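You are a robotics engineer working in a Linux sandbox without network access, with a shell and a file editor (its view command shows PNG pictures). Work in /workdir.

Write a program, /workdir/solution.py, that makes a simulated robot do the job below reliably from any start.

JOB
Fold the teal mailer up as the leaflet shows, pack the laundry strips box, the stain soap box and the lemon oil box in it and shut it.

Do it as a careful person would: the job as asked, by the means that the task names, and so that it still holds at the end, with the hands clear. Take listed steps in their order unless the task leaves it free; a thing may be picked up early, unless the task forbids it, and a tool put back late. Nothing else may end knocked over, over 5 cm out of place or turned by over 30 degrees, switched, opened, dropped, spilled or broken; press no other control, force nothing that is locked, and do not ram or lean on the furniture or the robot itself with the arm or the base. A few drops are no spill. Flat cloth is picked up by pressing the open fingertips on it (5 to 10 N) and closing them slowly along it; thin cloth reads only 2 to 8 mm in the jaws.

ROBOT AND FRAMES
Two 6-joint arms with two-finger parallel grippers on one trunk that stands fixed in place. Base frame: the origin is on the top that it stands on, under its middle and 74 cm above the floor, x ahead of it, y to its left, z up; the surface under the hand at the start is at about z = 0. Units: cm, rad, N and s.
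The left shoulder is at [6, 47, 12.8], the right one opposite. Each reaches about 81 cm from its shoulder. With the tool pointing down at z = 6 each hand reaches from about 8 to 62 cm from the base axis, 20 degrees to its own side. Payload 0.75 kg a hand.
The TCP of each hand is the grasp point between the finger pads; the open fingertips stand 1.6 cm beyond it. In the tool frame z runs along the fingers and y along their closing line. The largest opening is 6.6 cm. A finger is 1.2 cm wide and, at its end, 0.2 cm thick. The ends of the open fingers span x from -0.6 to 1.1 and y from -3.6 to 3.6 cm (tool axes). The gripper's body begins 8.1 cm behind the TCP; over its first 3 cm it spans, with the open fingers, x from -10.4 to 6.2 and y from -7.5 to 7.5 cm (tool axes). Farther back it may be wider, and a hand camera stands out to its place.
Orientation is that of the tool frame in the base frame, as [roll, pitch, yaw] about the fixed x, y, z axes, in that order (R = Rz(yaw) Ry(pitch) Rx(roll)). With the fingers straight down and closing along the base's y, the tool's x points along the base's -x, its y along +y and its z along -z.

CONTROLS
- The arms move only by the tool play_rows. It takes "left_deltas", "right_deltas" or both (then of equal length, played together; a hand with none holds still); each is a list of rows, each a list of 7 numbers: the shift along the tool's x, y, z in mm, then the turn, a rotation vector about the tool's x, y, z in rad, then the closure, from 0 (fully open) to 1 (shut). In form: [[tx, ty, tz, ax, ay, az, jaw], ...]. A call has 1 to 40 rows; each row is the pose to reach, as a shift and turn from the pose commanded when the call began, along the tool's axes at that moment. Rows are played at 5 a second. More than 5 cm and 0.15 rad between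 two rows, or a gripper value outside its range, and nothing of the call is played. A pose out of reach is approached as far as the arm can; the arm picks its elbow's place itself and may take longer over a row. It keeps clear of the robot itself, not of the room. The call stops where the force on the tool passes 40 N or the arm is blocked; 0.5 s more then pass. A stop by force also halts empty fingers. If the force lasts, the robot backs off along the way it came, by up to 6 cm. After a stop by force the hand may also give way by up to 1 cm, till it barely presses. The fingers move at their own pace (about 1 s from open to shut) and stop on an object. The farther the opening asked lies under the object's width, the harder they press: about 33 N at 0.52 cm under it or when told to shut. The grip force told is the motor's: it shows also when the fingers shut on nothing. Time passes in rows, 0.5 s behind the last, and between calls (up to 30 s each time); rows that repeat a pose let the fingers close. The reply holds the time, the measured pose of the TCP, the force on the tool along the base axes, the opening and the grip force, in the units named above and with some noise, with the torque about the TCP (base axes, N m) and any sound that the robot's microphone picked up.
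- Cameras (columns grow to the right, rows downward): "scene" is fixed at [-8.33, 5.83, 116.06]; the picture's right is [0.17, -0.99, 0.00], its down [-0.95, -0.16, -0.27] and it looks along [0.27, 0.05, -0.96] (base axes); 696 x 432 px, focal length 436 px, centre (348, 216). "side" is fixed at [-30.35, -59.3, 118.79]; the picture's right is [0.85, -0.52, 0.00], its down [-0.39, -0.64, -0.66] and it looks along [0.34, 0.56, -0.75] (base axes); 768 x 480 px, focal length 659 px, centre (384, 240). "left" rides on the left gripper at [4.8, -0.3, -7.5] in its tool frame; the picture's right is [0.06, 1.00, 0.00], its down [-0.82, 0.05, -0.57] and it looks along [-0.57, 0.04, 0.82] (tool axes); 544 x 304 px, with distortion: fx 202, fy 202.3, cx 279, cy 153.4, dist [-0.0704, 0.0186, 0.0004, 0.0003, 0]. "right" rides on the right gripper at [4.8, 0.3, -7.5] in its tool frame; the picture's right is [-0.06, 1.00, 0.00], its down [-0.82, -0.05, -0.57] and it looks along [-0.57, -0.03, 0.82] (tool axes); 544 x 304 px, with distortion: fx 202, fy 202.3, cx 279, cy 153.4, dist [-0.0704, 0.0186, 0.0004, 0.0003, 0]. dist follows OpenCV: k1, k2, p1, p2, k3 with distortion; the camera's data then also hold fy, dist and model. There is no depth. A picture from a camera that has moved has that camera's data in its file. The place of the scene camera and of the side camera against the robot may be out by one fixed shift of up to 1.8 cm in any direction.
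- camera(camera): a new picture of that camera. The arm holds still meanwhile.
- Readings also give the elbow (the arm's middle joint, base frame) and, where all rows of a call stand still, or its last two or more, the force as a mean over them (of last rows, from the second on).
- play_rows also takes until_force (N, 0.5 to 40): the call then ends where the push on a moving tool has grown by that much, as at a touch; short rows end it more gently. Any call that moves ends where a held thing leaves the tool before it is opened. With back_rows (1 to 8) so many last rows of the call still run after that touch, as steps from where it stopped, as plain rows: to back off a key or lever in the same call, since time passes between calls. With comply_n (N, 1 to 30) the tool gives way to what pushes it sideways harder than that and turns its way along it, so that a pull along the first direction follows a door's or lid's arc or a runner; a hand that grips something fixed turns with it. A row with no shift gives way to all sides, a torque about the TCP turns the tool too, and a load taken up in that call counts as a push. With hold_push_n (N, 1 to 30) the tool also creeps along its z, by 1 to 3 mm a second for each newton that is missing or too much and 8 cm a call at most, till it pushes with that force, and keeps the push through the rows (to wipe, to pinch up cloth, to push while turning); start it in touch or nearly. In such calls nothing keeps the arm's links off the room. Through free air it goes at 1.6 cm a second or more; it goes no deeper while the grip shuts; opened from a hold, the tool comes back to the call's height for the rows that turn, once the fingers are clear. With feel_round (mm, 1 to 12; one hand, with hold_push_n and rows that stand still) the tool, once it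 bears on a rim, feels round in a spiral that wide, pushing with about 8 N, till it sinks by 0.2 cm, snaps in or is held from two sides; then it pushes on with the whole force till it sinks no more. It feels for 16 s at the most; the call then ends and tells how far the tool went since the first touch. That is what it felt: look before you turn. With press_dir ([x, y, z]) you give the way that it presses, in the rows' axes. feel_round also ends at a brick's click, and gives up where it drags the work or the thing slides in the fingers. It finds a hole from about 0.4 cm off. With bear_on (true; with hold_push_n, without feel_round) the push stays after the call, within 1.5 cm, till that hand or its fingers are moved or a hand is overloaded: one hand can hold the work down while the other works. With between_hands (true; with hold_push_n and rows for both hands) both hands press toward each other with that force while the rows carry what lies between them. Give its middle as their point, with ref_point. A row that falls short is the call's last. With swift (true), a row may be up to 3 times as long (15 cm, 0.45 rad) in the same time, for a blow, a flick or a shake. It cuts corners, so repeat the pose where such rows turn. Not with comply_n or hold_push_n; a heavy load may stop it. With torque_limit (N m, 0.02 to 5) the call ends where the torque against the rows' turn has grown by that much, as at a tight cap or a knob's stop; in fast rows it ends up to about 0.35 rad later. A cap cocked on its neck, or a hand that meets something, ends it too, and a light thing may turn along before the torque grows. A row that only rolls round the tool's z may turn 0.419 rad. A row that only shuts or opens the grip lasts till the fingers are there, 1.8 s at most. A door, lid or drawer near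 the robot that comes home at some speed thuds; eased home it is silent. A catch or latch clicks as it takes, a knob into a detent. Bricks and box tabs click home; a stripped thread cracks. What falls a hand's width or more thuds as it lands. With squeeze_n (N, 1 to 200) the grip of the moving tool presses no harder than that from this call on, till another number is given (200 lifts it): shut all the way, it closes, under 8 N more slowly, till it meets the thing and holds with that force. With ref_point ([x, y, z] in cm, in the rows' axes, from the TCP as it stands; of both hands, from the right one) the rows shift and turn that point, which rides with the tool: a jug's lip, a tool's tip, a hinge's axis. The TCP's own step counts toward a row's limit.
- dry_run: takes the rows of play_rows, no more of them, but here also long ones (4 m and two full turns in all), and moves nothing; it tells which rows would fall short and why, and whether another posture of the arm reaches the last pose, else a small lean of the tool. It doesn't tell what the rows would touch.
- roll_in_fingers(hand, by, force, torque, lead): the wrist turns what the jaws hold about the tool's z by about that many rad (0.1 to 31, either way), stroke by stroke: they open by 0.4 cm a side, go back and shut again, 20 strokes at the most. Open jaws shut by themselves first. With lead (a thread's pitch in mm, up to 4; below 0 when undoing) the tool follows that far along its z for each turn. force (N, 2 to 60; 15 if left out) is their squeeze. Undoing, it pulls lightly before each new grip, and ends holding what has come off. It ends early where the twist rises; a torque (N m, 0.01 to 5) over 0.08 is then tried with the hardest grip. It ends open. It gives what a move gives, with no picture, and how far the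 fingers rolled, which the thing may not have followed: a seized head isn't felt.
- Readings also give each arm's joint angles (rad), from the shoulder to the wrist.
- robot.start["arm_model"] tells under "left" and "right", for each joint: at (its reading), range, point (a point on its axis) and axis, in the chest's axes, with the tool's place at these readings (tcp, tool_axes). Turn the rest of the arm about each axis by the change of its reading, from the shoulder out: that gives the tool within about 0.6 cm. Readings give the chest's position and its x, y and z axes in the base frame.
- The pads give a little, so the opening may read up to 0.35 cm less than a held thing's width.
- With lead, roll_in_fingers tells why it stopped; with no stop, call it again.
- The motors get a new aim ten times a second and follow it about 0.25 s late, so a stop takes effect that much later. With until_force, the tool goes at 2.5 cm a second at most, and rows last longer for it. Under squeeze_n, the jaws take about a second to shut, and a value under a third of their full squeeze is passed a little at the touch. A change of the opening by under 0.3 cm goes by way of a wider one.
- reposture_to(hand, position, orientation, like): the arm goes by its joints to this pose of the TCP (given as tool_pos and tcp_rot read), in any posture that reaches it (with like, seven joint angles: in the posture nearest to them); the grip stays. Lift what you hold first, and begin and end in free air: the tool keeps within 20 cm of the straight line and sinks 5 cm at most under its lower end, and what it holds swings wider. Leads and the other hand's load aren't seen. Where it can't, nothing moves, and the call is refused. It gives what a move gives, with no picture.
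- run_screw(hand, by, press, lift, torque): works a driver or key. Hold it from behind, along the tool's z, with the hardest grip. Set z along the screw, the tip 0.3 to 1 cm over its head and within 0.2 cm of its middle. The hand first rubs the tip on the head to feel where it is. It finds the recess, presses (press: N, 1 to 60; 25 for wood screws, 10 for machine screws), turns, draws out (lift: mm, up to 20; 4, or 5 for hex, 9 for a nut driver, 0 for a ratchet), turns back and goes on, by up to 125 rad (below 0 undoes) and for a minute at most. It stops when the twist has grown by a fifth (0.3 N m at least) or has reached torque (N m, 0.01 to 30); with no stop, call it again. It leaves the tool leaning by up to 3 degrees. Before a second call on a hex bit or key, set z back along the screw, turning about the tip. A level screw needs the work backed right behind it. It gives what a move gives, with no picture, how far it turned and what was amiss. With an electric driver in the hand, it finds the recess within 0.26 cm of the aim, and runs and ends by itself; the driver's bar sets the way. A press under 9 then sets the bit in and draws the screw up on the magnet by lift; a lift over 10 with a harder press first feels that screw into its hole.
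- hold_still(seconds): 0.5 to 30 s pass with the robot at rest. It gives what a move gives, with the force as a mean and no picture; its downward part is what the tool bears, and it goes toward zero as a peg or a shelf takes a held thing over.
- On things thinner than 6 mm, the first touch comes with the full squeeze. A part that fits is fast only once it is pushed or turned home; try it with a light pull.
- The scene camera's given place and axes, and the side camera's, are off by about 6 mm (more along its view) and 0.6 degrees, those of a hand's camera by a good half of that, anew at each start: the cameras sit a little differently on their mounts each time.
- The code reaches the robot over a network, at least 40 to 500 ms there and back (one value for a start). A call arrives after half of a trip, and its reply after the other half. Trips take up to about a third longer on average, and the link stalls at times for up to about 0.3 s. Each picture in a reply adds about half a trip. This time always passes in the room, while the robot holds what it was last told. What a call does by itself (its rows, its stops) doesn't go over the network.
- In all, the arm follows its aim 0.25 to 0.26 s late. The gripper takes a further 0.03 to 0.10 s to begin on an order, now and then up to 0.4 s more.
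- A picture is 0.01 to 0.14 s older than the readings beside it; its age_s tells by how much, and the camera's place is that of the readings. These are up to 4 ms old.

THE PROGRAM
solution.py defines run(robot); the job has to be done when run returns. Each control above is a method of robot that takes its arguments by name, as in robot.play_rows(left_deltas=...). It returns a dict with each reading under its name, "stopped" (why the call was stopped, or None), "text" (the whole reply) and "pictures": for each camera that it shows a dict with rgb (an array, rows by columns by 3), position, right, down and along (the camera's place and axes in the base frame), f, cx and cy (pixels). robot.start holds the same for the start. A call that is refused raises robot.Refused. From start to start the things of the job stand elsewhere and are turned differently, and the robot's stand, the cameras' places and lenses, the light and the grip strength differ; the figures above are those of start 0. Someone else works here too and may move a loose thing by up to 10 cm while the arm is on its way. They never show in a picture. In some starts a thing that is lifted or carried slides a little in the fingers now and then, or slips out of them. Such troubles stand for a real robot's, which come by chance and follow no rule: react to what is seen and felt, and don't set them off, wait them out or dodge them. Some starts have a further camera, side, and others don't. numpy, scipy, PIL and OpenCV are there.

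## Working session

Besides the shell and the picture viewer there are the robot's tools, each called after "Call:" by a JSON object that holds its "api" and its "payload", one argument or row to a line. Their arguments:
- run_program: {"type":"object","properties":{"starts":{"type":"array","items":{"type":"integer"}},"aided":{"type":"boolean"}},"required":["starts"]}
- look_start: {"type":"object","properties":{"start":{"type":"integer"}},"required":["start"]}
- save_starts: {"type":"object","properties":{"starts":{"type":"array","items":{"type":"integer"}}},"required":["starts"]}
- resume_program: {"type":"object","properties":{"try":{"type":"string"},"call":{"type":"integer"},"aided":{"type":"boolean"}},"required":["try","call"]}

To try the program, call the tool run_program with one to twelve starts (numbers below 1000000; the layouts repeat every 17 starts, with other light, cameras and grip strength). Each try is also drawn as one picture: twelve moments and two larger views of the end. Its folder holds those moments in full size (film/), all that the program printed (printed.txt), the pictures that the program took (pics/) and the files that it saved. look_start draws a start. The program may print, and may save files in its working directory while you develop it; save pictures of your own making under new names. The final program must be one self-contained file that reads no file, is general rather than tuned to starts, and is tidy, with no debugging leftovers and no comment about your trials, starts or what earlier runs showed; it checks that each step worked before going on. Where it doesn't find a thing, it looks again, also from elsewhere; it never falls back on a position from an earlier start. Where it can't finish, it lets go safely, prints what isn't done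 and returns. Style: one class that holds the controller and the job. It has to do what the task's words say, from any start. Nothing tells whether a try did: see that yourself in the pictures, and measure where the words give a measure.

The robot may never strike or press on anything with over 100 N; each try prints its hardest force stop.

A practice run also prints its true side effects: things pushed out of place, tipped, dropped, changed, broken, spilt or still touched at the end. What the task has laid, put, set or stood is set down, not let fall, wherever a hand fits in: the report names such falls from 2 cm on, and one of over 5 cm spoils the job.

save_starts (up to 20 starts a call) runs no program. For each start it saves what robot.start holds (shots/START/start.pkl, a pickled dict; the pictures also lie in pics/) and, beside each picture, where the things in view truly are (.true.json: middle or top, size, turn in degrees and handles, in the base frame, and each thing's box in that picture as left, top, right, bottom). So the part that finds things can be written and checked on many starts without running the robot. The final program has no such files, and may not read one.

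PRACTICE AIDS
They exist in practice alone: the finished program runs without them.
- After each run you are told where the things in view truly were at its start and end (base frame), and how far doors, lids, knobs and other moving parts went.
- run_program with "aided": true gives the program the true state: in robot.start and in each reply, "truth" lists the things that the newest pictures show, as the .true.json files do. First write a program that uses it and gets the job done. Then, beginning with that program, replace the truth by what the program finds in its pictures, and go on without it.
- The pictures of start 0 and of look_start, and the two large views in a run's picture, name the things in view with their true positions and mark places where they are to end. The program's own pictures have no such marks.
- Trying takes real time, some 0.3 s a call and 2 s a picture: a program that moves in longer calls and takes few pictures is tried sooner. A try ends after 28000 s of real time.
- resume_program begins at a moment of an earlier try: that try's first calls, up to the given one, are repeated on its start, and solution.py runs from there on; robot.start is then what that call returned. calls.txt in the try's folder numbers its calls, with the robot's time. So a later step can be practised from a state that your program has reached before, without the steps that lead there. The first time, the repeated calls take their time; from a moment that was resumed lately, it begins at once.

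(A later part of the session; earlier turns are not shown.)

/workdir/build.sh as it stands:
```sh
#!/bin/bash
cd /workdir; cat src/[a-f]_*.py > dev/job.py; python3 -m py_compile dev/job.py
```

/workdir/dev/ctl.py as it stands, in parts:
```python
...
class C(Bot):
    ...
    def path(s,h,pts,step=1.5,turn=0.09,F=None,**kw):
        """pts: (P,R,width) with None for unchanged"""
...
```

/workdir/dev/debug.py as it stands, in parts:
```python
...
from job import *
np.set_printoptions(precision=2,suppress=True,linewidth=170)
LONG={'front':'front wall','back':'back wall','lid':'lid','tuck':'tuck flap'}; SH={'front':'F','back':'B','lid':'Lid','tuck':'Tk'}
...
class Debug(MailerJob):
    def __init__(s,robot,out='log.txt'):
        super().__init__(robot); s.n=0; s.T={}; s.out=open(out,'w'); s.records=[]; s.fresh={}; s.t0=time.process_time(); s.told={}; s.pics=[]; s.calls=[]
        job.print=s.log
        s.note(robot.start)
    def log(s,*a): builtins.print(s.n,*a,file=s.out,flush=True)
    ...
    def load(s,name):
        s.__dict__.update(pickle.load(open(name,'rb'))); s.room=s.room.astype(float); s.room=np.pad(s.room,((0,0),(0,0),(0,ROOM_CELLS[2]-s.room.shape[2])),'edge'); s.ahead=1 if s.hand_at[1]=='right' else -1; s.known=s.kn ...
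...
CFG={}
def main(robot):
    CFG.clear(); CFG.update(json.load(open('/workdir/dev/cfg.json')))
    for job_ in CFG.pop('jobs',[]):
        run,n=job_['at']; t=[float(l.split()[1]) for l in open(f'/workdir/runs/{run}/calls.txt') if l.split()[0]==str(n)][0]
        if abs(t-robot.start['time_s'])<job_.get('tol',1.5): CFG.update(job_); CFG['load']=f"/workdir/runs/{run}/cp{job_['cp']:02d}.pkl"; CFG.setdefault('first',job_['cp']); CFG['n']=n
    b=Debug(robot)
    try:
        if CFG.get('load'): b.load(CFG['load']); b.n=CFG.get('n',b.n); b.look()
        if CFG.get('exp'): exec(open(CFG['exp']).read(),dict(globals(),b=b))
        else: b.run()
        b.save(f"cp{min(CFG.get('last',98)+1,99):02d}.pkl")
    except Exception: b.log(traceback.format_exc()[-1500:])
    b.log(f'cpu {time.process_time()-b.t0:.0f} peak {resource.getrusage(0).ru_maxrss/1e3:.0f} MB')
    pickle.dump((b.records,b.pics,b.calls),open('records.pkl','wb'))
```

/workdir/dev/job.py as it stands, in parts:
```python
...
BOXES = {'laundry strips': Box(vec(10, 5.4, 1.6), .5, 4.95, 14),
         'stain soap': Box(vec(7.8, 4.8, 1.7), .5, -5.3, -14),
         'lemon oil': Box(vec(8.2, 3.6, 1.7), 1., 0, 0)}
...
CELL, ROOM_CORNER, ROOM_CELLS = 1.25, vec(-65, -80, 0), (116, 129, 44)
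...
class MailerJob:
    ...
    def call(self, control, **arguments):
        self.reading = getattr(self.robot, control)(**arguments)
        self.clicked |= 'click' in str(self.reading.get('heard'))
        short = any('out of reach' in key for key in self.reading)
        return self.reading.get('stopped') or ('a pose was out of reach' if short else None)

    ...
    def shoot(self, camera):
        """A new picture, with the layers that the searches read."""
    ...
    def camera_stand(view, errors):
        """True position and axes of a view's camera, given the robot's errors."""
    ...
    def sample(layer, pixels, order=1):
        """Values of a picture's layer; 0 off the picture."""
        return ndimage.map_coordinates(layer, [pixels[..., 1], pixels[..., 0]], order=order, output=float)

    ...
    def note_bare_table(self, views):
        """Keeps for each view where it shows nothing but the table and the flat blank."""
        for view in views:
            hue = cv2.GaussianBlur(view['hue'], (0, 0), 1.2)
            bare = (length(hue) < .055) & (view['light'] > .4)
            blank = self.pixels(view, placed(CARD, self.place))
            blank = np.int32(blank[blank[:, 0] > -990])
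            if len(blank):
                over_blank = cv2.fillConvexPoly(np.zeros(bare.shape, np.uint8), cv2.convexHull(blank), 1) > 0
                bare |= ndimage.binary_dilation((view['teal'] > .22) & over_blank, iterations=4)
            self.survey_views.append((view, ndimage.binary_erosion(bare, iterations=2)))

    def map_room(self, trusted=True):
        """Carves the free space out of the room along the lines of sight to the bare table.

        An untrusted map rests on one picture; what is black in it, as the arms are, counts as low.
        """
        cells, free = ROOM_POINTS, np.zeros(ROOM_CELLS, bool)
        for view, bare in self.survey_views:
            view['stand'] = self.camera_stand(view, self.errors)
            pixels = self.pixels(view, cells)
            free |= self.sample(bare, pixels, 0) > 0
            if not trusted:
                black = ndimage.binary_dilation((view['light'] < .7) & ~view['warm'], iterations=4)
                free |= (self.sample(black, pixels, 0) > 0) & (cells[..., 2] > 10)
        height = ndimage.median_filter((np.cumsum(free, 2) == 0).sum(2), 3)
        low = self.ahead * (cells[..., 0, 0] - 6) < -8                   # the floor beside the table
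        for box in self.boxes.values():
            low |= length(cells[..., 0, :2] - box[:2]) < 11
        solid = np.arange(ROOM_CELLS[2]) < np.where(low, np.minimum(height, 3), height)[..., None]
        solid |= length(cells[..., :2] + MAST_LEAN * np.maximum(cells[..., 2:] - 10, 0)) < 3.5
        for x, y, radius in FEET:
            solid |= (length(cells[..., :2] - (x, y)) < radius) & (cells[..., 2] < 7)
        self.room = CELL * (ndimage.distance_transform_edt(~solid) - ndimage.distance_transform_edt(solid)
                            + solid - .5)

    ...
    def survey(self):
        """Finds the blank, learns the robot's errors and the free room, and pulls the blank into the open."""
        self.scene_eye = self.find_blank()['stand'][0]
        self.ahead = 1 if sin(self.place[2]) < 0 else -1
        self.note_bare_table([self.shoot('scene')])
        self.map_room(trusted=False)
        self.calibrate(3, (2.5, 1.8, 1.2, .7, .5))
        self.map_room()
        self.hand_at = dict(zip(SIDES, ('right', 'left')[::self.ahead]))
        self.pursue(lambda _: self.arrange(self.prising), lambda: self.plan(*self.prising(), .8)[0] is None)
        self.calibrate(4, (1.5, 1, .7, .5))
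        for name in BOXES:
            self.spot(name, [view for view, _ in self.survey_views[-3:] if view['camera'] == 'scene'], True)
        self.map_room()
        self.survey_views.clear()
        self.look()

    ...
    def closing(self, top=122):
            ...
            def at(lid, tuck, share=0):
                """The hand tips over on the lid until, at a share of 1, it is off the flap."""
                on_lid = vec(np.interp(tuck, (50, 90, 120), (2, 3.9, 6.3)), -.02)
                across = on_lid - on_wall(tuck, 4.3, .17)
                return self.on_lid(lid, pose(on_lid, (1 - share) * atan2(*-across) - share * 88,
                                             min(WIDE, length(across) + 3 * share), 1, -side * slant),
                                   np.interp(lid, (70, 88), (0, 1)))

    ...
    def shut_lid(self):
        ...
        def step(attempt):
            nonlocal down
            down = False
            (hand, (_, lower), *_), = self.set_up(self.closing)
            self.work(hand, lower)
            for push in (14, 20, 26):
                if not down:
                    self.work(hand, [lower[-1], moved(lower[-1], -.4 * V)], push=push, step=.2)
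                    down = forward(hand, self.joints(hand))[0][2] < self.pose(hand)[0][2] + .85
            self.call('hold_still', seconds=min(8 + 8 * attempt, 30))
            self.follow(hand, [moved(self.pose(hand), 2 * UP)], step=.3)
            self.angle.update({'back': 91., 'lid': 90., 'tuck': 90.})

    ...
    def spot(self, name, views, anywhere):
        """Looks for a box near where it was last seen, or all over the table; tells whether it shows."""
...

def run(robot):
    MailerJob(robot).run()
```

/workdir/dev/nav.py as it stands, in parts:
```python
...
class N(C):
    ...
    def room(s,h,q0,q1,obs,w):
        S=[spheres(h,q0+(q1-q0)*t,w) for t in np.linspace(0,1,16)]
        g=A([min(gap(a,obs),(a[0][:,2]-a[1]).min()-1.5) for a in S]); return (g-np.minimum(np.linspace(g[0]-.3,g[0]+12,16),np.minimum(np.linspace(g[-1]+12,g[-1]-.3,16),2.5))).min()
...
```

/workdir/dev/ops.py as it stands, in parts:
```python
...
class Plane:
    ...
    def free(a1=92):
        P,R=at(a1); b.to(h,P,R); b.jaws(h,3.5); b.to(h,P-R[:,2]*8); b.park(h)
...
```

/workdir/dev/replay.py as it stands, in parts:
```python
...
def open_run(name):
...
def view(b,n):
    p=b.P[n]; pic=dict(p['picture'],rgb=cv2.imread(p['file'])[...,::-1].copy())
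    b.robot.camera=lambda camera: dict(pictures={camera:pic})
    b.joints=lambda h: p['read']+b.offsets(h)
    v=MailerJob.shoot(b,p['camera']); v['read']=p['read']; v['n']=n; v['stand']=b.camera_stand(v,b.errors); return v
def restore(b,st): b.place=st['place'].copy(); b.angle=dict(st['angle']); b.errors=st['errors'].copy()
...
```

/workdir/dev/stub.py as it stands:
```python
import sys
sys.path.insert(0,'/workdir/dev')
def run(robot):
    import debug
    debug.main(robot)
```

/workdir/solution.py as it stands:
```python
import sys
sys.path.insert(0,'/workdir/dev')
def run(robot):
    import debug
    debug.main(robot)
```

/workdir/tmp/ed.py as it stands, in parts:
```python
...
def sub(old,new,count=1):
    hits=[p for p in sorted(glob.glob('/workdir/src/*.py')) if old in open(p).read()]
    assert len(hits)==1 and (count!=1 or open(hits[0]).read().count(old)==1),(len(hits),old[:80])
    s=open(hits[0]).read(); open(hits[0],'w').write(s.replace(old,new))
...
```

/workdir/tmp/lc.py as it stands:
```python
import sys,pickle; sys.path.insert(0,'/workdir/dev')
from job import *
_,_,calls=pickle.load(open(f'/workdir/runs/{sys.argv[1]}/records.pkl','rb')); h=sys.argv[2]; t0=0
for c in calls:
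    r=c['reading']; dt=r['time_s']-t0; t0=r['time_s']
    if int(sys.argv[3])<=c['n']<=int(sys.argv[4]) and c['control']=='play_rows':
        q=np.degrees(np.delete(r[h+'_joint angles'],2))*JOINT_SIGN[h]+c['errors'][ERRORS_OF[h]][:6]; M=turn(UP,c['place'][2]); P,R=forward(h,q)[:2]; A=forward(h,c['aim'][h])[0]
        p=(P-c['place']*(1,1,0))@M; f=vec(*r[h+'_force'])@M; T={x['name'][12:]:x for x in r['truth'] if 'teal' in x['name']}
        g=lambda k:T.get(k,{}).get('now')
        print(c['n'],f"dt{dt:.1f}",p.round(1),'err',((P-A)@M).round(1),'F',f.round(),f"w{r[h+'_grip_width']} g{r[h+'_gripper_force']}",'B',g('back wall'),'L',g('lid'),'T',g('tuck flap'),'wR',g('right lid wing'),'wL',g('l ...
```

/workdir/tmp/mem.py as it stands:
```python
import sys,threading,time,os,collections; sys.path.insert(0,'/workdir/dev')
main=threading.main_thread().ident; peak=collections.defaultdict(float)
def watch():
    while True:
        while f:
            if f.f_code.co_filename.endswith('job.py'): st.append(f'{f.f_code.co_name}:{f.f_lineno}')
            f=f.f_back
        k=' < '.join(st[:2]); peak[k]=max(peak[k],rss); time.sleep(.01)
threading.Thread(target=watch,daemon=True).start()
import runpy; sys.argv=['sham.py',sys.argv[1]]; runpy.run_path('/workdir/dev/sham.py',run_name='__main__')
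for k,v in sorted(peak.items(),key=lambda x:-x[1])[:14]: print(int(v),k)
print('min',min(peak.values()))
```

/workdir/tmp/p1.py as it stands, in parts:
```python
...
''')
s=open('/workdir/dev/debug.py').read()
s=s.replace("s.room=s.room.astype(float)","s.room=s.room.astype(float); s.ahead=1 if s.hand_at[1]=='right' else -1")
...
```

```bash
cd /workdir; python tmp/lc.py 087_start28 left 739 748 | cut -c1-170; sed -n 1,12p runs/083_start28/log.txt | cut -c1-150; cp dev/job.py tmp/job_087.py
```

```text
739 dt10.6 [ 0.3 -1.8 11.3] err [0.3 1.4 4.5] F [1. 1. 8.] w6.61 g0.1 B 87.7 L 55.0 T 115.4 wR 92.1 wL 92.4 F 86.9 [30.3, -3.1, 0.2] -60.0 0
740 dt1.6 [ 0.4 -3.   8.4] err [0.4 0.2 1.6] F [-7.  0. 15.] w6.62 g0.4 B 87.7 L 77.6 T 117.7 wR 92.1 wL 92.4 F 86.9 [30.3, -3.2, 0.2] -59.0 0
741 dt1.2 [ 0.4 -3.1  8.2] err [0.4 0.5 1.4] F [-6.  1. 22.] w6.62 g0.0 B 87.7 L 79.3 T 118.7 wR 92.1 wL 92.3 F 86.9 [30.3, -3.2, 0.2] -59.0 0
742 dt1.5 [ 0.4 -3.   8.1] err [0.4 0.5 1.3] F [-2. -1. 27.] w6.62 g0.9 B 87.7 L 80.1 T 119.1 wR 92.1 wL 92.3 F 86.9 [30.3, -3.2, 0.2] -59.0 0
743 dt1.4 [ 0.4 -3.   8.1] err [0.4 0.6 1.3] F [-4.  0. 29.] w6.64 g0.8 B 87.7 L 80.5 T 119.2 wR 92.1 wL 92.3 F 86.9 [30.3, -3.2, 0.2] -60.0 0
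745 dt2.3 [ 0.1 -3.6  9. ] err [ 0.1 -0.1  0.2] F [ 1. -0. -3.] w6.6 g0.0 B 87.7 L 75.2 T 97.2 wR 92.1 wL 92.3 F 86.8 [30.2, -3.2, 0.2] -59.0 0
747 dt1.7 [-2.5 -4.4 17.2] err [ 0.1 -0.   0.2] F [ 0.  0. -2.] w6.6 g0.0 B 87.7 L 75.2 T 97.2 wR 92.1 wL 92.3 F 86.8 [30.2, -3.2, 0.2] -59.0 0
0 == 0 find the blank and pull it into the open  cpu 0
21 calib 1360 0.31 4.8,18.5,-85 off 0.1,0.3,-0 
21   plan [ 36.     2.5  -84.58] c0.9 left#6/8 m1.9 r1.1
26  glance 4.8,18.6,-85 off 0.1,0.2,-0 
30    hold r [6.  2.  0.3] [-0.27 -0.42 -0.87] w 0.0 F [-1. -1.  2.]
39 look 24.8,9.9,-84 off -0.1,0.2,-1 
39    slid [  4.83  18.53 -84.58] -> [ 24.79   9.88 -84.46] for [ 36.     2.5  -84.58]
39   plan [ 36.     2.5  -84.46] c0.9 left#6/8 m1.9 r1.1
44  glance 24.8,9.9,-84 off -0.1,0.2,-1 
48    hold r [6.  2.  0.3] [-0.31 -0.39 -0.87] w 0.0 F [-2. -1.  2.]
57 look 31.4,7.3,-90 off -0.1,0.2,-0 
57    slid [ 24.79   9.88 -84.46] -> [ 31.37   7.31 -89.72] for [ 36.     2.5  -84.46]
```

```bash
cd /workdir/tmp; cat > p.py <<'EOF'
from ed import *
sub("(2, 3.9, 6.3)","(2, 3.7, 5.7)")
sub("self.call('hold_still', seconds=min(8 + 8 * attempt, 30))","self.call('hold_still', seconds=min(8 + 8 * attempt, 30) if down else 1)")
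sub('''            self.survey_views.append((view, ndimage.binary_erosion(bare, iterations=2)))
''','''            black = ndimage.binary_dilation((view['light'] < .7) & ~view['warm'], iterations=4)
            self.survey_views.append(({key: view[key] for key in ('camera', 'picture', 'read')},
                                      ndimage.binary_erosion(bare, iterations=2), black))
''')
sub('''"""Keeps for each view where it shows nothing but the table and the flat blank."""''','''"""Keeps for each view where it shows nothing but the table and the flat blank, and where it is black."""''')
sub('''        for view, bare in self.survey_views:
            view['stand'] = self.camera_stand(view, self.errors)
            pixels = self.pixels(view, cells)
            free |= self.sample(bare, pixels, 0) > 0
            if not trusted:
                black = ndimage.binary_dilation((view['light'] < .7) & ~view['warm'], iterations=4)
                free |= (self.sample(black, pixels, 0) > 0) & (cells[..., 2] > 10)
''','''        for (view, bare, black), level in product(self.survey_views, range(ROOM_CELLS[2])):
            pixels = self.pixels(view, cells[:, :, level], self.camera_stand(view, self.errors))
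            low_thing = not trusted and level * CELL > 10
            free[..., level] |= self.sample(bare | black if low_thing else bare, pixels, 0) > 0
''')
sub('''        for name in BOXES:
            self.spot(name, [view for view, _ in self.survey_views[-3:] if view['camera'] == 'scene'], True)
''','''        view = self.shoot('scene')
        for name in BOXES:
            self.spot(name, [view], True)
''')
sub('''        self.survey_views.clear()
''','')
EOF
python p.py; cd ..; ./build.sh
cat > mkdbg.py <<'EOF'
d=open('/workdir/dev/debug.py').read(); d=d[d.index('np.set_printoptions'):d.index('def main(robot)')].replace("job.print=s.log","globals()['print']=s.log")
open('/workdir/solution.py','w').write(open('/workdir/dev/job.py').read()+"\nimport resource, sys, pickle, time, traceback, builtins\n"+d+'''
def run(robot):
    b=Debug(robot)
    try: b.run()
    except Exception: b.log(traceback.format_exc()[-1500:])
    b.log(f'cpu {time.process_time()-b.t0:.0f} peak {resource.getrusage(0).ru_maxrss/1e3:.0f} MB')
    pickle.dump((b.records,b.pics,b.calls),open('records.pkl','wb'))
''')
EOF
mv mkdbg.py tmp/; cp solution.py tmp/stub.py; python tmp/mkdbg.py; python -c "import solution"; cp dev/job.py tmp/job_088.py
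(LAST=1 OMP_NUM_THREADS=1 python tmp/mem.py 5 > tmp/l1.txt 2>&1 & python - <<'EOF'
import sys; sys.path.insert(0,'/workdir/dev')
from replay import *
b=open_run('083_start30'); b.load(b.dir+'/cp01.pkl'); b.survey_views=[]; room=b.room.copy(); rec=[r for r in b.recs if r.get('learn')]
for r in rec:
    restore(b,r['after']); b.note_bare_table([view(b,n) for n in r['ns']])
t=time.process_time(); b.map_room(); print(time.process_time()-t, (room<0).sum(), (b.room<0).sum(), ((room<0)!=(b.room<0)).sum())
EOF
wait); head -3 tmp/l1.txt; tail -n 3 tmp/sham5/log.txt | cut -c1-150
```

```text
1.1212525469999999 132507 130803 2526
184 survey:1310 < run:1851
184 length:45 < survey:1310
175 sample:673 < evidence:686
74   plan stay c1.0 left#4/8 m1.9 r1.9
120 The mailer is folded, packed and shut.
120 cpu 5 peak 180 MB
```

```bash
cd /workdir; ls; wc -l solution.py dev/job.py; cat build.sh; cat tmp/mkdbg.py; cat tmp/sum.py
```

```text
build.sh
dev
pics
runs
shots
solution.py
src
start0
tmp
  1970 solution.py
  1860 dev/job.py
  3830 total
#!/bin/bash
cd /workdir; cat src/[a-f]_*.py > dev/job.py; python3 -m py_compile dev/job.py
d=open('/workdir/dev/debug.py').read(); d=d[d.index('np.set_printoptions'):d.index('def main(robot)')].replace("job.print=s.log","globals()['print']=s.log")
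open('/workdir/solution.py','w').write(open('/workdir/dev/job.py').read()+"\nimport resource, sys, pickle, time, traceback, builtins\n"+d+'''
def run(robot):
    b=Debug(robot)
    try: b.run()
    except Exception: b.log(traceback.format_exc()[-1500:])
    b.log(f'cpu {time.process_time()-b.t0:.0f} peak {resource.getrusage(0).ru_maxrss/1e3:.0f} MB')
    pickle.dump((b.records,b.pics,b.calls),open('records.pkl','wb'))
''')
import sys,glob,re
for r in sorted(glob.glob(f'/workdir/runs/{sys.argv[1]}_start*'),key=lambda p:int(p.split('start')[-1])):
    n=int(r.split('start')[-1]); out=[]; step=None; looks=0
    try: L=open(r+'/log.txt').read().splitlines()
    except FileNotFoundError: print(n,'no log'); continue
    for l in L:
        m=re.match(r'(\d+) == (\d+)',l); c=l.split()[0] if l.split() else ''
        if m: step=m.group(2); out.append(f'|{step}@{c}')
        elif 'slid ' in l: out.append('>')
        elif 'STOP' in l and 'left the tool' not in l: out.append(f'[{c} '+re.sub(r'.*\): ','',l)[:38]+']')
        elif 'afresh' in l and 'stopped' not in l: out.append(f'[{c} '+l.split('afresh: ')[1][:38]+']')
        elif 'REFUSED' in l: out.append('R')
        elif re.match(r'\d+ look',l): out.append('.')
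        elif re.search('Stopped|Traceback|folded, packed|Looking again|met something|Leaving',l): out.append(' <<'+l[:90]+'>>')
    print(f'{n}(L{n%17})',''.join(out))
```

Call:
{"api": "run_program", "payload": {
  "starts": [34,36,37,39,40,41,43,44,46,48,42,47],
  "aided": true
}}

```text
start 34: the program ran to its end; ended at 847 s after 576 calls; force stops 1, the hardest at 43 N; side effects: none; picture: runs/088_start34/film.png
truly, at the start (base frame, cm): teal mailer middle [7.3, 24.5, 0.2], turned -61.0 degrees; laundry strips box middle [25.5, -22.2, 1.7], turned -119.0 degrees; teal mailer inside top [7.7, 24.7, 0.3], turned -61.0 degrees; stain soap box middle [17.6, -17.9, 1.8], turned -119.0 degrees; lemon oil box middle [10.1, -13.8, 1.8], turned -119.0 degrees; teal mailer right inner wall middle [17.8, 5.5, 0.2], turned to 0.0 degrees (shut 90.0, open 0.0); small black board middle [17.8, -18.0, 0.5], turned -119.0 degrees; teal mailer right lid wing middle [30.4, 23.6, 0.2], turned to 0.0 degrees (shut 90.0, open 0.0); teal mailer right back ear middle [22.1, 17.9, 0.2], turned to 0.0 degrees (shut 90.0, open 0.0); teal mailer right wall top middle [15.9, 8.9, 0.2], turned to 0.0 degrees (shut 90.0, open 0.0); teal mailer lid middle [24.6, 34.0, 0.2], turned to -0.0 degrees (shut 90.0, open 0.0); teal mailer back wall middle [16.1, 29.3, 0.2], turned to -0.0 degrees (shut 90.0, open 0.0); teal mailer right outer wall middle [14.0, 12.3, 0.2], turned to 0.0 degrees (shut 90.0, open 0.0); teal mailer tuck flap middle [32.9, 38.5, 0.2], turned to -0.0 degrees (shut 90.0, open 0.0); teal mailer right front ear middle [4.9, 8.5, 0.2], turned to -0.0 degrees (shut 90.0, open 0.0); teal mailer left lid wing middle [19.0, 44.4, 0.2], turned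 to 0.0 degrees (shut 90.0, open 0.0)
truly, at the end (base frame, cm): teal mailer middle [35.0, -4.9, 0.2], turned -63.0 degrees; laundry strips box middle [25.5, -22.2, 1.7], turned -119.0 degrees; teal mailer inside top [35.3, -4.7, 0.3], turned -63.0 degrees; stain soap box middle [17.6, -17.9, 1.8], turned -119.0 degrees; lemon oil box middle [10.1, -13.8, 1.8], turned -119.0 degrees; teal mailer right inner wall middle [40.4, -15.5, 8.1], turned to 71.4 degrees (shut 90.0, open 0.0); teal mailer left lid wing middle [42.9, 12.5, 10.5], turned to 0.0 degrees (shut 90.0, open 0.0); teal mailer right wall top middle [41.7, -18.1, 6.0], turned to 28.3 degrees (shut 90.0, open 0.0); teal mailer right lid wing middle [53.7, -8.6, 10.4], turned to -1.4 degrees (shut 90.0, open 0.0); teal mailer left back ear middle [36.0, 7.3, 4.6], turned to 81.4 degrees (shut 90.0, open 0.0); teal mailer right back ear middle [45.5, -11.2, 4.6], turned to 82.2 degrees (shut 90.0, open 0.0); teal mailer right outer wall middle [40.7, -16.1, 2.9], turned to 51.1 degrees (shut 90.0, open 0.0); teal mailer right front ear middle [36.3, -15.6, 3.7], turned to 86.9 degrees (shut 90.0, open 0.0); teal mailer left front ear middle [27.0, 2.6, 3.7], turned to 83.8 degrees (shut 90.0, open 0.0); teal mailer lid middle [48.2, 1.9, 10.4], turned to 2.7 degrees (shut 90.0, open 0.0); teal mailer tuck flap middle [53.4, 4.5, 17.8], turned to 0.1 degrees (shut 90.0, open 0.0)
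truly, parts that move: teal mailer right inner wall turns from 90 (shut) to 0 (open) degrees: 0 at the start, 0 to 121.7 on the way, 71.4 at the end; teal mailer right lid wing turns from 90 (shut) to 0 (open) degrees: 0 at the start, -5.9 to 0.2 on the way, -1.4 at the end; teal mailer right back ear turns from 90 (shut) to 0 (open) degrees: 0 at the start, 0 to 142.5 on the way, 82.2 at the end; teal mailer right wall top turns from 90 (shut) to 0 (open) degrees: 0 at the start, -0.1 to 69.3 on the way, 28.3 at the end; teal mailer lid turns from 90 (shut) to 0 (open) degrees: -0 at the start, -0 to 5.4 on the way, 2.7 at the end; teal mailer back wall turns from 90 (shut) to 0 (open) degrees: -0 at the start, -0.1 to 91.2 on the way, 49 at the end; teal mailer right outer wall turns from 90 (shut) to 0 (open) degrees: 0 at the start, 0 to 90.4 on the way, 51.1 at the end; teal mailer tuck flap turns from 90 (shut) to 0 (open) degrees: -0 at the start, -0 to 0.1 on the way, 0.1 at the end

start 36: the program ran to its end; ended at 1059 s after 712 calls; force stops 0; side effects: none; picture: runs/088_start36/film.png
truly, at the start (base frame, cm): teal mailer middle [10.8, 20.3, 0.2], turned -111.0 degrees; laundry strips box middle [27.7, -22.1, 1.7], turned -76.0 degrees; teal mailer inside top [11.2, 20.2, 0.3], turned -111.0 degrees; stain soap box middle [18.9, -24.3, 1.8], turned -76.0 degrees; lemon oil box middle [10.7, -26.4, 1.8], turned -76.0 degrees; teal mailer lid middle [29.2, 13.2, 0.2], turned to -0.0 degrees (shut 90.0, open 0.0); teal mailer tuck flap middle [38.0, 9.8, 0.2], turned to -0.0 degrees (shut 90.0, open 0.0); small black board middle [19.2, -24.3, 0.5], turned -76.0 degrees; teal mailer left lid wing middle [33.6, 24.2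, 0.2], turned to 0.0 degrees (shut 90.0, open 0.0); teal mailer right lid wing middle [25.0, 2.1, 0.2], turned to 0.0 degrees (shut 90.0, open 0.0); teal mailer back wall middle [20.1, 16.7, 0.2], turned to -0.0 degrees (shut 90.0, open 0.0); teal mailer left back ear middle [24.6, 28.8, 0.2], turned to 0.0 degrees (shut 90.0, open 0.0); teal mailer right back ear middle [15.3, 4.8, 0.2], turned to 0.0 degrees (shut 90.0, open 0.0); teal mailer left outer wall middle [15.9, 33.3, 0.2], turned to 0.0 degrees (shut 90.0, open 0.0); teal mailer right outer wall middle [5.8, 7.4, 0.2], turned to 0.0 degrees (shut 90.0, open 0.0); teal mailer left wall top middle [17.3, 36.9, 0.2], turned to 0.0 degrees (shut 90.0, open 0.0)
truly, at the end (base frame, cm): teal mailer middle [33.1, 0.3, 0.2], turned -121.0 degrees; laundry strips box middle [30.7, -4.5, 1.1], turned -30.0 degrees; teal mailer inside top [33.5, 0.1, 0.3], turned -121.0 degrees; stain soap box middle [36.4, 4.8, 1.2], turned -31.0 degrees; lemon oil box middle [33.4, 0.2, 1.2], turned -30.0 degrees; teal mailer right wall top middle [28.0, -8.3, 7.3], turned to 82.8 degrees (shut 90.0, open 0.0); teal mailer right front ear middle [24.8, -6.4, 3.8], turned to 89.5 degrees (shut 90.0, open 0.0); teal mailer right lid wing middle [28.8, -7.8, 4.4], turned to 91.9 degrees (shut 90.0, open 0.0); teal mailer right outer wall middle [27.8, -8.6, 3.7], turned to 89.6 degrees (shut 90.0, open 0.0); teal mailer right inner wall middle [28.2, -8.0, 3.8], turned to 96.6 degrees (shut 90.0, open 0.0); teal mailer lid middle [33.5, 0.1, 7.0], turned to 93.8 degrees (shut 90.0, open 0.0); teal mailer right back ear middle [31.1, -10.2, 3.7], turned to 89.6 degrees (shut 90.0, open 0.0); teal mailer front wall middle [27.5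, 3.7, 3.7], turned to 86.1 degrees (shut 90.0, open 0.0); teal mailer tuck flap middle [28.0, 3.3, 3.6], turned to 85.4 degrees (shut 90.0, open 0.0); teal mailer left wall top middle [38.3, 8.9, 7.3], turned to 83.2 degrees (shut 90.0, open 0.0); teal mailer back wall middle [38.7, -3.1, 3.7], turned to 88.1 degrees (shut 90.0, open 0.0)
truly, parts that move: teal mailer lid turns from 90 (shut) to 0 (open) degrees: -0 at the start, -0 to 94 on the way, 93.8 at the end; teal mailer tuck flap turns from 90 (shut) to 0 (open) degrees: -0 at the start, -0 to 130 on the way, 85.4 at the end; teal mailer left lid wing turns from 90 (shut) to 0 (open) degrees: 0 at the start, 0 to 172 on the way, 93.3 at the end; teal mailer right lid wing turns from 90 (shut) to 0 (open) degrees: 0 at the start, 0 to 172 on the way, 91.9 at the end; teal mailer back wall turns from 90 (shut) to 0 (open) degrees: -0 at the start, -0.1 to 88.1 on the way, 88.1 at the end; teal mailer left back ear turns from 90 (shut) to 0 (open) degrees: 0 at the start, 0 to 145.9 on the way, 89.5 at the end; teal mailer right back ear turns from 90 (shut) to 0 (open) degrees: 0 at the start, 0 to 146 on the way, 89.6 at the end; teal mailer left outer wall turns from 90 (shut) to 0 (open) degrees: 0 at the start, -0.1 to 90.3 on the way, 89.6 at the end

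start 37: the program ran to its end; ended at 510 s after 333 calls; force stops 0; side effects: none; picture: runs/088_start37/film.png
truly, at the start (base frame, cm): teal mailer middle [6.5, 22.9, 0.2], turned -78.0 degrees; laundry strips box middle [26.9, -7.0, 1.7], turned -23.0 degrees; stain soap box middle [23.4, -15.4, 1.8], turned -23.0 degrees; lemon oil box middle [20.1, -23.2, 1.8], turned -23.0 degrees; small black board middle [23.5, -15.1, 0.5], turned -23.0 degrees; teal mailer tuck flap middle [35.0, 28.9, 0.2], turned to -0.0 degrees (shut 90.0, open 0.0); teal mailer lid middle [25.8, 27.0, 0.2], turned to -0.0 degrees (shut 90.0, open 0.0); teal mailer left lid wing middle [23.4, 38.6, 0.2], turned to 0.0 degrees (shut 90.0, open 0.0); teal mailer right lid wing middle [28.3, 15.4, 0.2], turned to 0.0 degrees (shut 90.0, open 0.0); teal mailer back wall middle [16.2, 24.9, 0.2], turned to -0.0 degrees (shut 90.0, open 0.0); teal mailer right inner wall middle [10.9, 1.7, 0.2], turned to 0.0 degrees (shut 90.0, open 0.0); teal mailer right back ear middle [18.7, 12.3, 0.2], turned to 0.0 degrees (shut 90.0, open 0.0); teal mailer left back ear middle [13.4, 37.5, 0.2], turned to 0.0 degrees (shut 90.0, open 0.0); teal mailer right wall top middle [10.2, 5.5, 0.2], turned to 0.0 degrees (shut 90.0, open 0.0); teal mailer right outer wall middle [9.4, 9.3, 0.2], turned to 0.0 degrees (shut 90.0, open 0.0); leaflet middle [53.8, 61.7, 13.3], turned -91.0 degrees
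truly, at the end (base frame, cm): teal mailer middle [34.9, 9.2, 0.2], turned -54.0 degrees; laundry strips box middle [27.2, -8.0, 1.7], turned -23.0 degrees; teal mailer inside top [35.2, 9.4, 0.3], turned -54.0 degrees; stain soap box middle [23.6, -16.3, 1.8], turned -24.0 degrees; lemon oil box middle [20.2, -24.1, 1.8], turned -24.0 degrees; teal mailer left lid wing middle [40.6, 28.2, 9.6], turned to 0.1 degrees (shut 90.0, open 0.0); teal mailer right front ear middle [36.9, -5.4, 3.5], turned to -1.0 degrees (shut 90.0, open 0.0); teal mailer left back ear middle [34.3, 24.8, 2.6], turned to 0.4 degrees (shut 90.0, open 0.0); teal mailer right lid wing middle [54.7, 9.1, 9.6], turned to 0.1 degrees (shut 90.0, open 0.0); teal mailer left front ear middle [21.6, 15.3, 3.5], turned to -1.0 degrees (shut 90.0, open 0.0); teal mailer right back ear middle [49.6, 4.0, 2.6], turned to 0.2 degrees (shut 90.0, open 0.0); teal mailer right outer wall middle [43.2, -2.0, 0.2], turned to 0.1 degrees (shut 90.0, open 0.0); teal mailer right wall top middle [45.5, -5.1, 0.2], turned to 0.0 degrees (shut 90.0, open 0.0); teal mailer left outer wall middle [26.6, 20.3, 0.2], turned to 0.2 degrees (shut 90.0, open 0.0); teal mailer left wall top middle [24.3, 23.5, 0.2], turned to -0.0 degrees (shut 90.0, open 0.0); teal mailer lid middle [47.7, 18.6, 9.6], turned to -0.2 degrees (shut 90.0, open 0.0)
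truly, parts that move: teal mailer tuck flap turns from 90 (shut) to 0 (open) degrees: -0 at the start, -0 to 0.1 on the way, 0.1 at the end; teal mailer lid turns from 90 (shut) to 0 (open) degrees: -0 at the start, -0.2 to 4.1 on the way, -0.2 at the end; teal mailer left lid wing turns from 90 (shut) to 0 (open) degrees: 0 at the start, 0 to 0.1 on the way, 0.1 at the end; teal mailer right lid wing turns from 90 (shut) to 0 (open) degrees: 0 at the start, 0 to 0.1 on the way, 0.1 at the end; teal mailer back wall turns from 90 (shut) to 0 (open) degrees: -0 at the start, -0.1 to 65.6 on the way, 45 at the end; teal mailer right inner wall turns from 90 (shut) to 0 (open) degrees: 0 at the start, 0 to 0.3 on the way, 0.1 at the end; teal mailer right back ear turns from 90 (shut) to 0 (open) degrees: 0 at the start, 0 to 0.2 on the way, 0.2 at the end; teal mailer left back ear turns from 90 (shut) to 0 (open) degrees: 0 at the start, 0 to 0.5 on the way, 0.4 at the end

start 39: the program ran to its end; ended at 890 s after 664 calls; force stops 0; side effects: none; picture: runs/088_start39/film.png
truly, at the start (base frame, cm): teal mailer middle [9.7, 28.1, 0.2], turned -90.0 degrees; laundry strips box middle [15.1, -15.4, 1.7], turned 72.0 degrees; teal mailer inside top [10.1, 28.1, 0.3], turned -90.0 degrees; stain soap box middle [23.7, -18.2, 1.8], turned 72.0 degrees; lemon oil box middle [31.8, -20.7, 1.8], turned 72.0 degrees; teal mailer tuck flap middle [38.9, 28.3, 0.2], turned to -0.0 degrees (shut 90.0, open 0.0); teal mailer lid middle [29.4, 28.2, 0.2], turned to -0.0 degrees (shut 90.0, open 0.0); teal mailer left lid wing middle [29.4, 40.1, 0.2], turned to 0.0 degrees (shut 90.0, open 0.0); teal mailer right lid wing middle [29.6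, 16.3, 0.2], turned to 0.0 degrees (shut 90.0, open 0.0); small black board middle [23.5, -18.1, 0.5], turned 72.0 degrees; teal mailer back wall middle [19.7, 28.2, 0.2], turned to -0.0 degrees (shut 90.0, open 0.0); teal mailer left back ear middle [19.5, 41.0, 0.2], turned to 0.0 degrees (shut 90.0, open 0.0); teal mailer right back ear middle [19.6, 15.3, 0.2], turned to 0.0 degrees (shut 90.0, open 0.0); teal mailer right inner wall middle [9.8, 6.5, 0.2], turned to 0.0 degrees (shut 90.0, open 0.0); teal mailer right wall top middle [9.8, 10.3, 0.2], turned to 0.0 degrees (shut 90.0, open 0.0); teal mailer left outer wall middle [9.6, 42.0, 0.2], turned to 0.0 degrees (shut 90.0, open 0.0)
truly, at the end (base frame, cm): teal mailer middle [40.2, 3.1, 0.2], turned -104.0 degrees; laundry strips box middle [15.1, -15.4, 1.7], turned 72.0 degrees; teal mailer inside top [40.6, 3.0, 0.3], turned -104.0 degrees; stain soap box middle [23.7, -18.2, 1.8], turned 72.0 degrees; lemon oil box middle [31.8, -20.7, 1.8], turned 72.0 degrees; teal mailer right lid wing middle [43.7, -10.1, 13.5], turned to 0.1 degrees (shut 90.0, open 0.0); teal mailer tuck flap middle [46.5, 1.5, 22.9], turned to 0.1 degrees (shut 90.0, open 0.0); teal mailer right wall top middle [37.7, -6.6, 7.3], turned to 80.6 degrees (shut 90.0, open 0.0); teal mailer left wall top middle [42.6, 12.8, 7.3], turned to 83.5 degrees (shut 90.0, open 0.0); teal mailer right front ear middle [34.2, -5.7, 3.7], turned to 89.6 degrees (shut 90.0, open 0.0); teal mailer lid middle [46.6, 1.5, 13.5], turned to 3.3 degrees (shut 90.0, open 0.0); teal mailer right inner wall middle [37.8, -6.3, 3.9], turned to 98.7 degrees (shut 90.0, open 0.0); teal mailer right outer wall middle [37.7, -7.0, 3.7], turned to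 89.7 degrees (shut 90.0, open 0.0); teal mailer left lid wing middle [49.5, 13.0, 13.5], turned to 0.0 degrees (shut 90.0, open 0.0); teal mailer left front ear middle [39.1, 13.7, 3.7], turned to 89.6 degrees (shut 90.0, open 0.0); teal mailer front wall middle [33.9, 4.7, 3.7], turned to 88.3 degrees (shut 90.0, open 0.0)
truly, parts that move: teal mailer tuck flap turns from 90 (shut) to 0 (open) degrees: -0 at the start, -0 to 0.1 on the way, 0.1 at the end; teal mailer lid turns from 90 (shut) to 0 (open) degrees: -0 at the start, -0 to 6.4 on the way, 3.3 at the end; teal mailer left lid wing turns from 90 (shut) to 0 (open) degrees: 0 at the start, 0 to 0.1 on the way, 0 at the end; teal mailer right lid wing turns from 90 (shut) to 0 (open) degrees: 0 at the start, 0 to 0.1 on the way, 0.1 at the end; teal mailer back wall turns from 90 (shut) to 0 (open) degrees: -0 at the start, -0.1 to 88.3 on the way, 87.3 at the end; teal mailer left back ear turns from 90 (shut) to 0 (open) degrees: 0 at the start, 0 to 143.5 on the way, 89.6 at the end; teal mailer right back ear turns from 90 (shut) to 0 (open) degrees: 0 at the start, 0 to 145.5 on the way, 89.6 at the end; teal mailer right inner wall turns from 90 (shut) to 0 (open) degrees: 0 at the start, 0 to 109.6 on the way, 98.7 at the end

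start 40: the program ran to its end; ended at 1443 s after 917 calls; force stops 1, the hardest at 40 N; side effects: none; picture: runs/088_start40/film.png
truly, at the start (base frame, cm): teal mailer middle [3.7, 18.8, 0.2], turned -95.0 degrees; laundry strips box middle [25.3, -28.4, 1.7], turned 179.0 degrees; teal mailer inside top [4.1, 18.8, 0.3], turned -95.0 degrees; stain soap box middle [25.6, -19.3, 1.8], turned 179.0 degrees; lemon oil box middle [25.8, -10.8, 1.8], turned 179.0 degrees; small black board middle [25.6, -19.6, 0.5], turned 179.0 degrees; teal mailer tuck flap middle [32.7, 16.1, 0.2], turned to -0.0 degrees (shut 90.0, open 0.0); teal mailer lid middle [23.3, 17.0, 0.2], turned to -0.0 degrees (shut 90.0, open 0.0); teal mailer right lid wing middle [22.3, 5.1, 0.2], turned to 0.0 degrees (shut 90.0, open 0.0); teal mailer left lid wing middle [24.5, 28.8, 0.2], turned to 0.0 degrees (shut 90.0, open 0.0); teal mailer back wall middle [13.6, 17.9, 0.2], turned to -0.0 degrees (shut 90.0, open 0.0); teal mailer right back ear middle [12.3, 5.1, 0.2], turned to 0.0 degrees (shut 90.0, open 0.0); teal mailer left back ear middle [14.6, 30.7, 0.2], turned to 0.0 degrees (shut 90.0, open 0.0); teal mailer right outer wall middle [2.4, 5.0, 0.2], turned to 0.0 degrees (shut 90.0, open 0.0); teal mailer right inner wall middle [1.7, -2.7, 0.2], turned to 0.0 degrees (shut 90.0, open 0.0); teal mailer left outer wall middle [5.0, 32.6, 0.2], turned to 0.0 degrees (shut 90.0, open 0.0)
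truly, at the end (base frame, cm): teal mailer middle [40.6, -2.7, 0.2], turned -46.0 degrees; laundry strips box middle [44.5, -6.1, 1.1], turned 45.0 degrees; teal mailer inside top [40.9, -2.4, 0.3], turned -46.0 degrees; stain soap box middle [37.2, 1.4, 1.2], turned 44.0 degrees; lemon oil box middle [40.8, -2.2, 1.2], turned -136.0 degrees; teal mailer left wall top middle [33.7, 4.6, 7.3], turned to 79.9 degrees (shut 90.0, open 0.0); teal mailer left front ear middle [31.0, 1.9, 3.8], turned to 89.6 degrees (shut 90.0, open 0.0); teal mailer left lid wing middle [34.4, 3.9, 4.4], turned to 92.3 degrees (shut 90.0, open 0.0); teal mailer left outer wall middle [33.5, 4.8, 3.7], turned to 89.7 degrees (shut 90.0, open 0.0); teal mailer left inner wall middle [34.0, 4.3, 3.9], turned to 99.4 degrees (shut 90.0, open 0.0); teal mailer front wall middle [35.8, -7.3, 3.7], turned to 85.7 degrees (shut 90.0, open 0.0); teal mailer tuck flap middle [36.2, -6.9, 3.6], turned to 88.5 degrees (shut 90.0, open 0.0); teal mailer lid middle [40.7, -2.7, 7.0], turned to 91.0 degrees (shut 90.0, open 0.0); teal mailer left back ear middle [36.2, 6.9, 3.5], turned to 89.6 degrees (shut 90.0, open 0.0); teal mailer right wall top middle [47.6, -9.9, 7.3], turned to 82.2 degrees (shut 90.0, open 0.0); small black board middle [25.6, -19.6, 0.5], turned 179.0 degrees
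truly, parts that move: teal mailer tuck flap turns from 90 (shut) to 0 (open) degrees: -0 at the start, -0 to 127.9 on the way, 88.5 at the end; teal mailer lid turns from 90 (shut) to 0 (open) degrees: -0 at the start, -0.5 to 91.1 on the way, 91 at the end; teal mailer right lid wing turns from 90 (shut) to 0 (open) degrees: 0 at the start, 0 to 172 on the way, 92.2 at the end; teal mailer left lid wing turns from 90 (shut) to 0 (open) degrees: 0 at the start, 0 to 172 on the way, 92.3 at the end; teal mailer back wall turns from 90 (shut) to 0 (open) degrees: -0 at the start, -0.1 to 91.1 on the way, 91.1 at the end; teal mailer right back ear turns from 90 (shut) to 0 (open) degrees: 0 at the start, 0 to 144.2 on the way, 89.6 at the end; teal mailer left back ear turns from 90 (shut) to 0 (open) degrees: 0 at the start, 0 to 138.6 on the way, 89.6 at the end; teal mailer right outer wall turns from 90 (shut) to 0 (open) degrees: 0 at the start, -0.1 to 90.3 on the way, 89.6 at the end

start 41: the program ran to its end; ended at 1244 s after 753 calls; force stops 0; side effects: none; picture: runs/088_start41/film.png
truly, at the start (base frame, cm): teal mailer middle [5.0, 18.2, 0.2], turned -104.0 degrees; laundry strips box middle [9.4, -23.9, 1.7], turned 73.0 degrees; teal mailer inside top [5.4, 18.1, 0.3], turned -104.0 degrees; stain soap box middle [18.1, -26.6, 1.8], turned 73.0 degrees; lemon oil box middle [26.2, -29.1, 1.8], turned 73.0 degrees; teal mailer tuck flap middle [33.3, 11.2, 0.2], turned to -0.0 degrees (shut 90.0, open 0.0); teal mailer lid middle [24.2, 13.4, 0.2], turned to -0.0 degrees (shut 90.0, open 0.0); teal mailer right lid wing middle [21.3, 1.9, 0.2], turned to 0.0 degrees (shut 90.0, open 0.0); teal mailer left lid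 wing middle [27.1, 24.9, 0.2], turned to 0.0 degrees (shut 90.0, open 0.0); teal mailer back wall middle [14.7, 15.8, 0.2], turned to -0.0 degrees (shut 90.0, open 0.0); small black board middle [17.8, -26.5, 0.5], turned 73.0 degrees; teal mailer right back ear middle [11.4, 3.3, 0.2], turned to 0.0 degrees (shut 90.0, open 0.0); teal mailer left back ear middle [17.6, 28.3, 0.2], turned to 0.0 degrees (shut 90.0, open 0.0); teal mailer right outer wall middle [1.6, 4.7, 0.2], turned to 0.0 degrees (shut 90.0, open 0.0); teal mailer right inner wall middle [-0.2, -2.8, 0.2], turned to 0.0 degrees (shut 90.0, open 0.0); teal mailer left outer wall middle [8.4, 31.7, 0.2], turned to 0.0 degrees (shut 90.0, open 0.0)
truly, at the end (base frame, cm): teal mailer middle [28.2, -8.1, 0.2], turned -61.0 degrees; laundry strips box middle [31.5, -12.7, 1.1], turned -150.0 degrees; teal mailer inside top [28.5, -7.9, 0.3], turned -61.0 degrees; stain soap box middle [26.4, -2.8, 1.2], turned -151.0 degrees; lemon oil box middle [28.5, -7.7, 1.2], turned -151.0 degrees; teal mailer left wall top middle [23.3, 0.7, 7.3], turned to 83.6 degrees (shut 90.0, open 0.0); teal mailer left front ear middle [20.2, -1.1, 3.6], turned to 89.6 degrees (shut 90.0, open 0.0); teal mailer right wall top middle [33.1, -16.8, 7.3], turned to 81.6 degrees (shut 90.0, open 0.0); teal mailer left lid wing middle [23.8, -0.1, 4.4], turned to 92.8 degrees (shut 90.0, open 0.0); teal mailer left outer wall middle [23.1, 1.0, 3.7], turned to 89.6 degrees (shut 90.0, open 0.0); teal mailer left inner wall middle [23.5, 0.3, 3.8], turned to 95.8 degrees (shut 90.0, open 0.0); teal mailer right front ear middle [30.0, -18.6, 3.6], turned to 89.6 degrees (shut 90.0, open 0.0); teal mailer right lid wing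 middle [32.7, -16.0, 4.4], turned to 92.1 degrees (shut 90.0, open 0.0); teal mailer left back ear middle [26.3, 2.3, 3.5], turned to 89.6 degrees (shut 90.0, open 0.0); teal mailer right inner wall middle [32.9, -16.5, 3.9], turned to 97.8 degrees (shut 90.0, open 0.0); teal mailer lid middle [28.2, -8.1, 7.0], turned to 91.1 degrees (shut 90.0, open 0.0)
truly, parts that move: teal mailer tuck flap turns from 90 (shut) to 0 (open) degrees: -0 at the start, -0.5 to 128.1 on the way, 88.6 at the end; teal mailer lid turns from 90 (shut) to 0 (open) degrees: -0 at the start, -0 to 91.1 on the way, 91.1 at the end; teal mailer right lid wing turns from 90 (shut) to 0 (open) degrees: 0 at the start, 0 to 172 on the way, 92.1 at the end; teal mailer left lid wing turns from 90 (shut) to 0 (open) degrees: 0 at the start, -1 to 172 on the way, 92.8 at the end; teal mailer back wall turns from 90 (shut) to 0 (open) degrees: -0 at the start, -0.1 to 91.1 on the way, 91.1 at the end; teal mailer right back ear turns from 90 (shut) to 0 (open) degrees: 0 at the start, 0 to 143.7 on the way, 89.6 at the end; teal mailer left back ear turns from 90 (shut) to 0 (open) degrees: 0 at the start, 0 to 147 on the way, 89.6 at the end; teal mailer right outer wall turns from 90 (shut) to 0 (open) degrees: 0 at the start, 0 to 90.3 on the way, 89.7 at the end

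start 43: the program ran to its end; ended at 1209 s after 797 calls; force stops 0; side effects: none; picture: runs/088_start43/film.png
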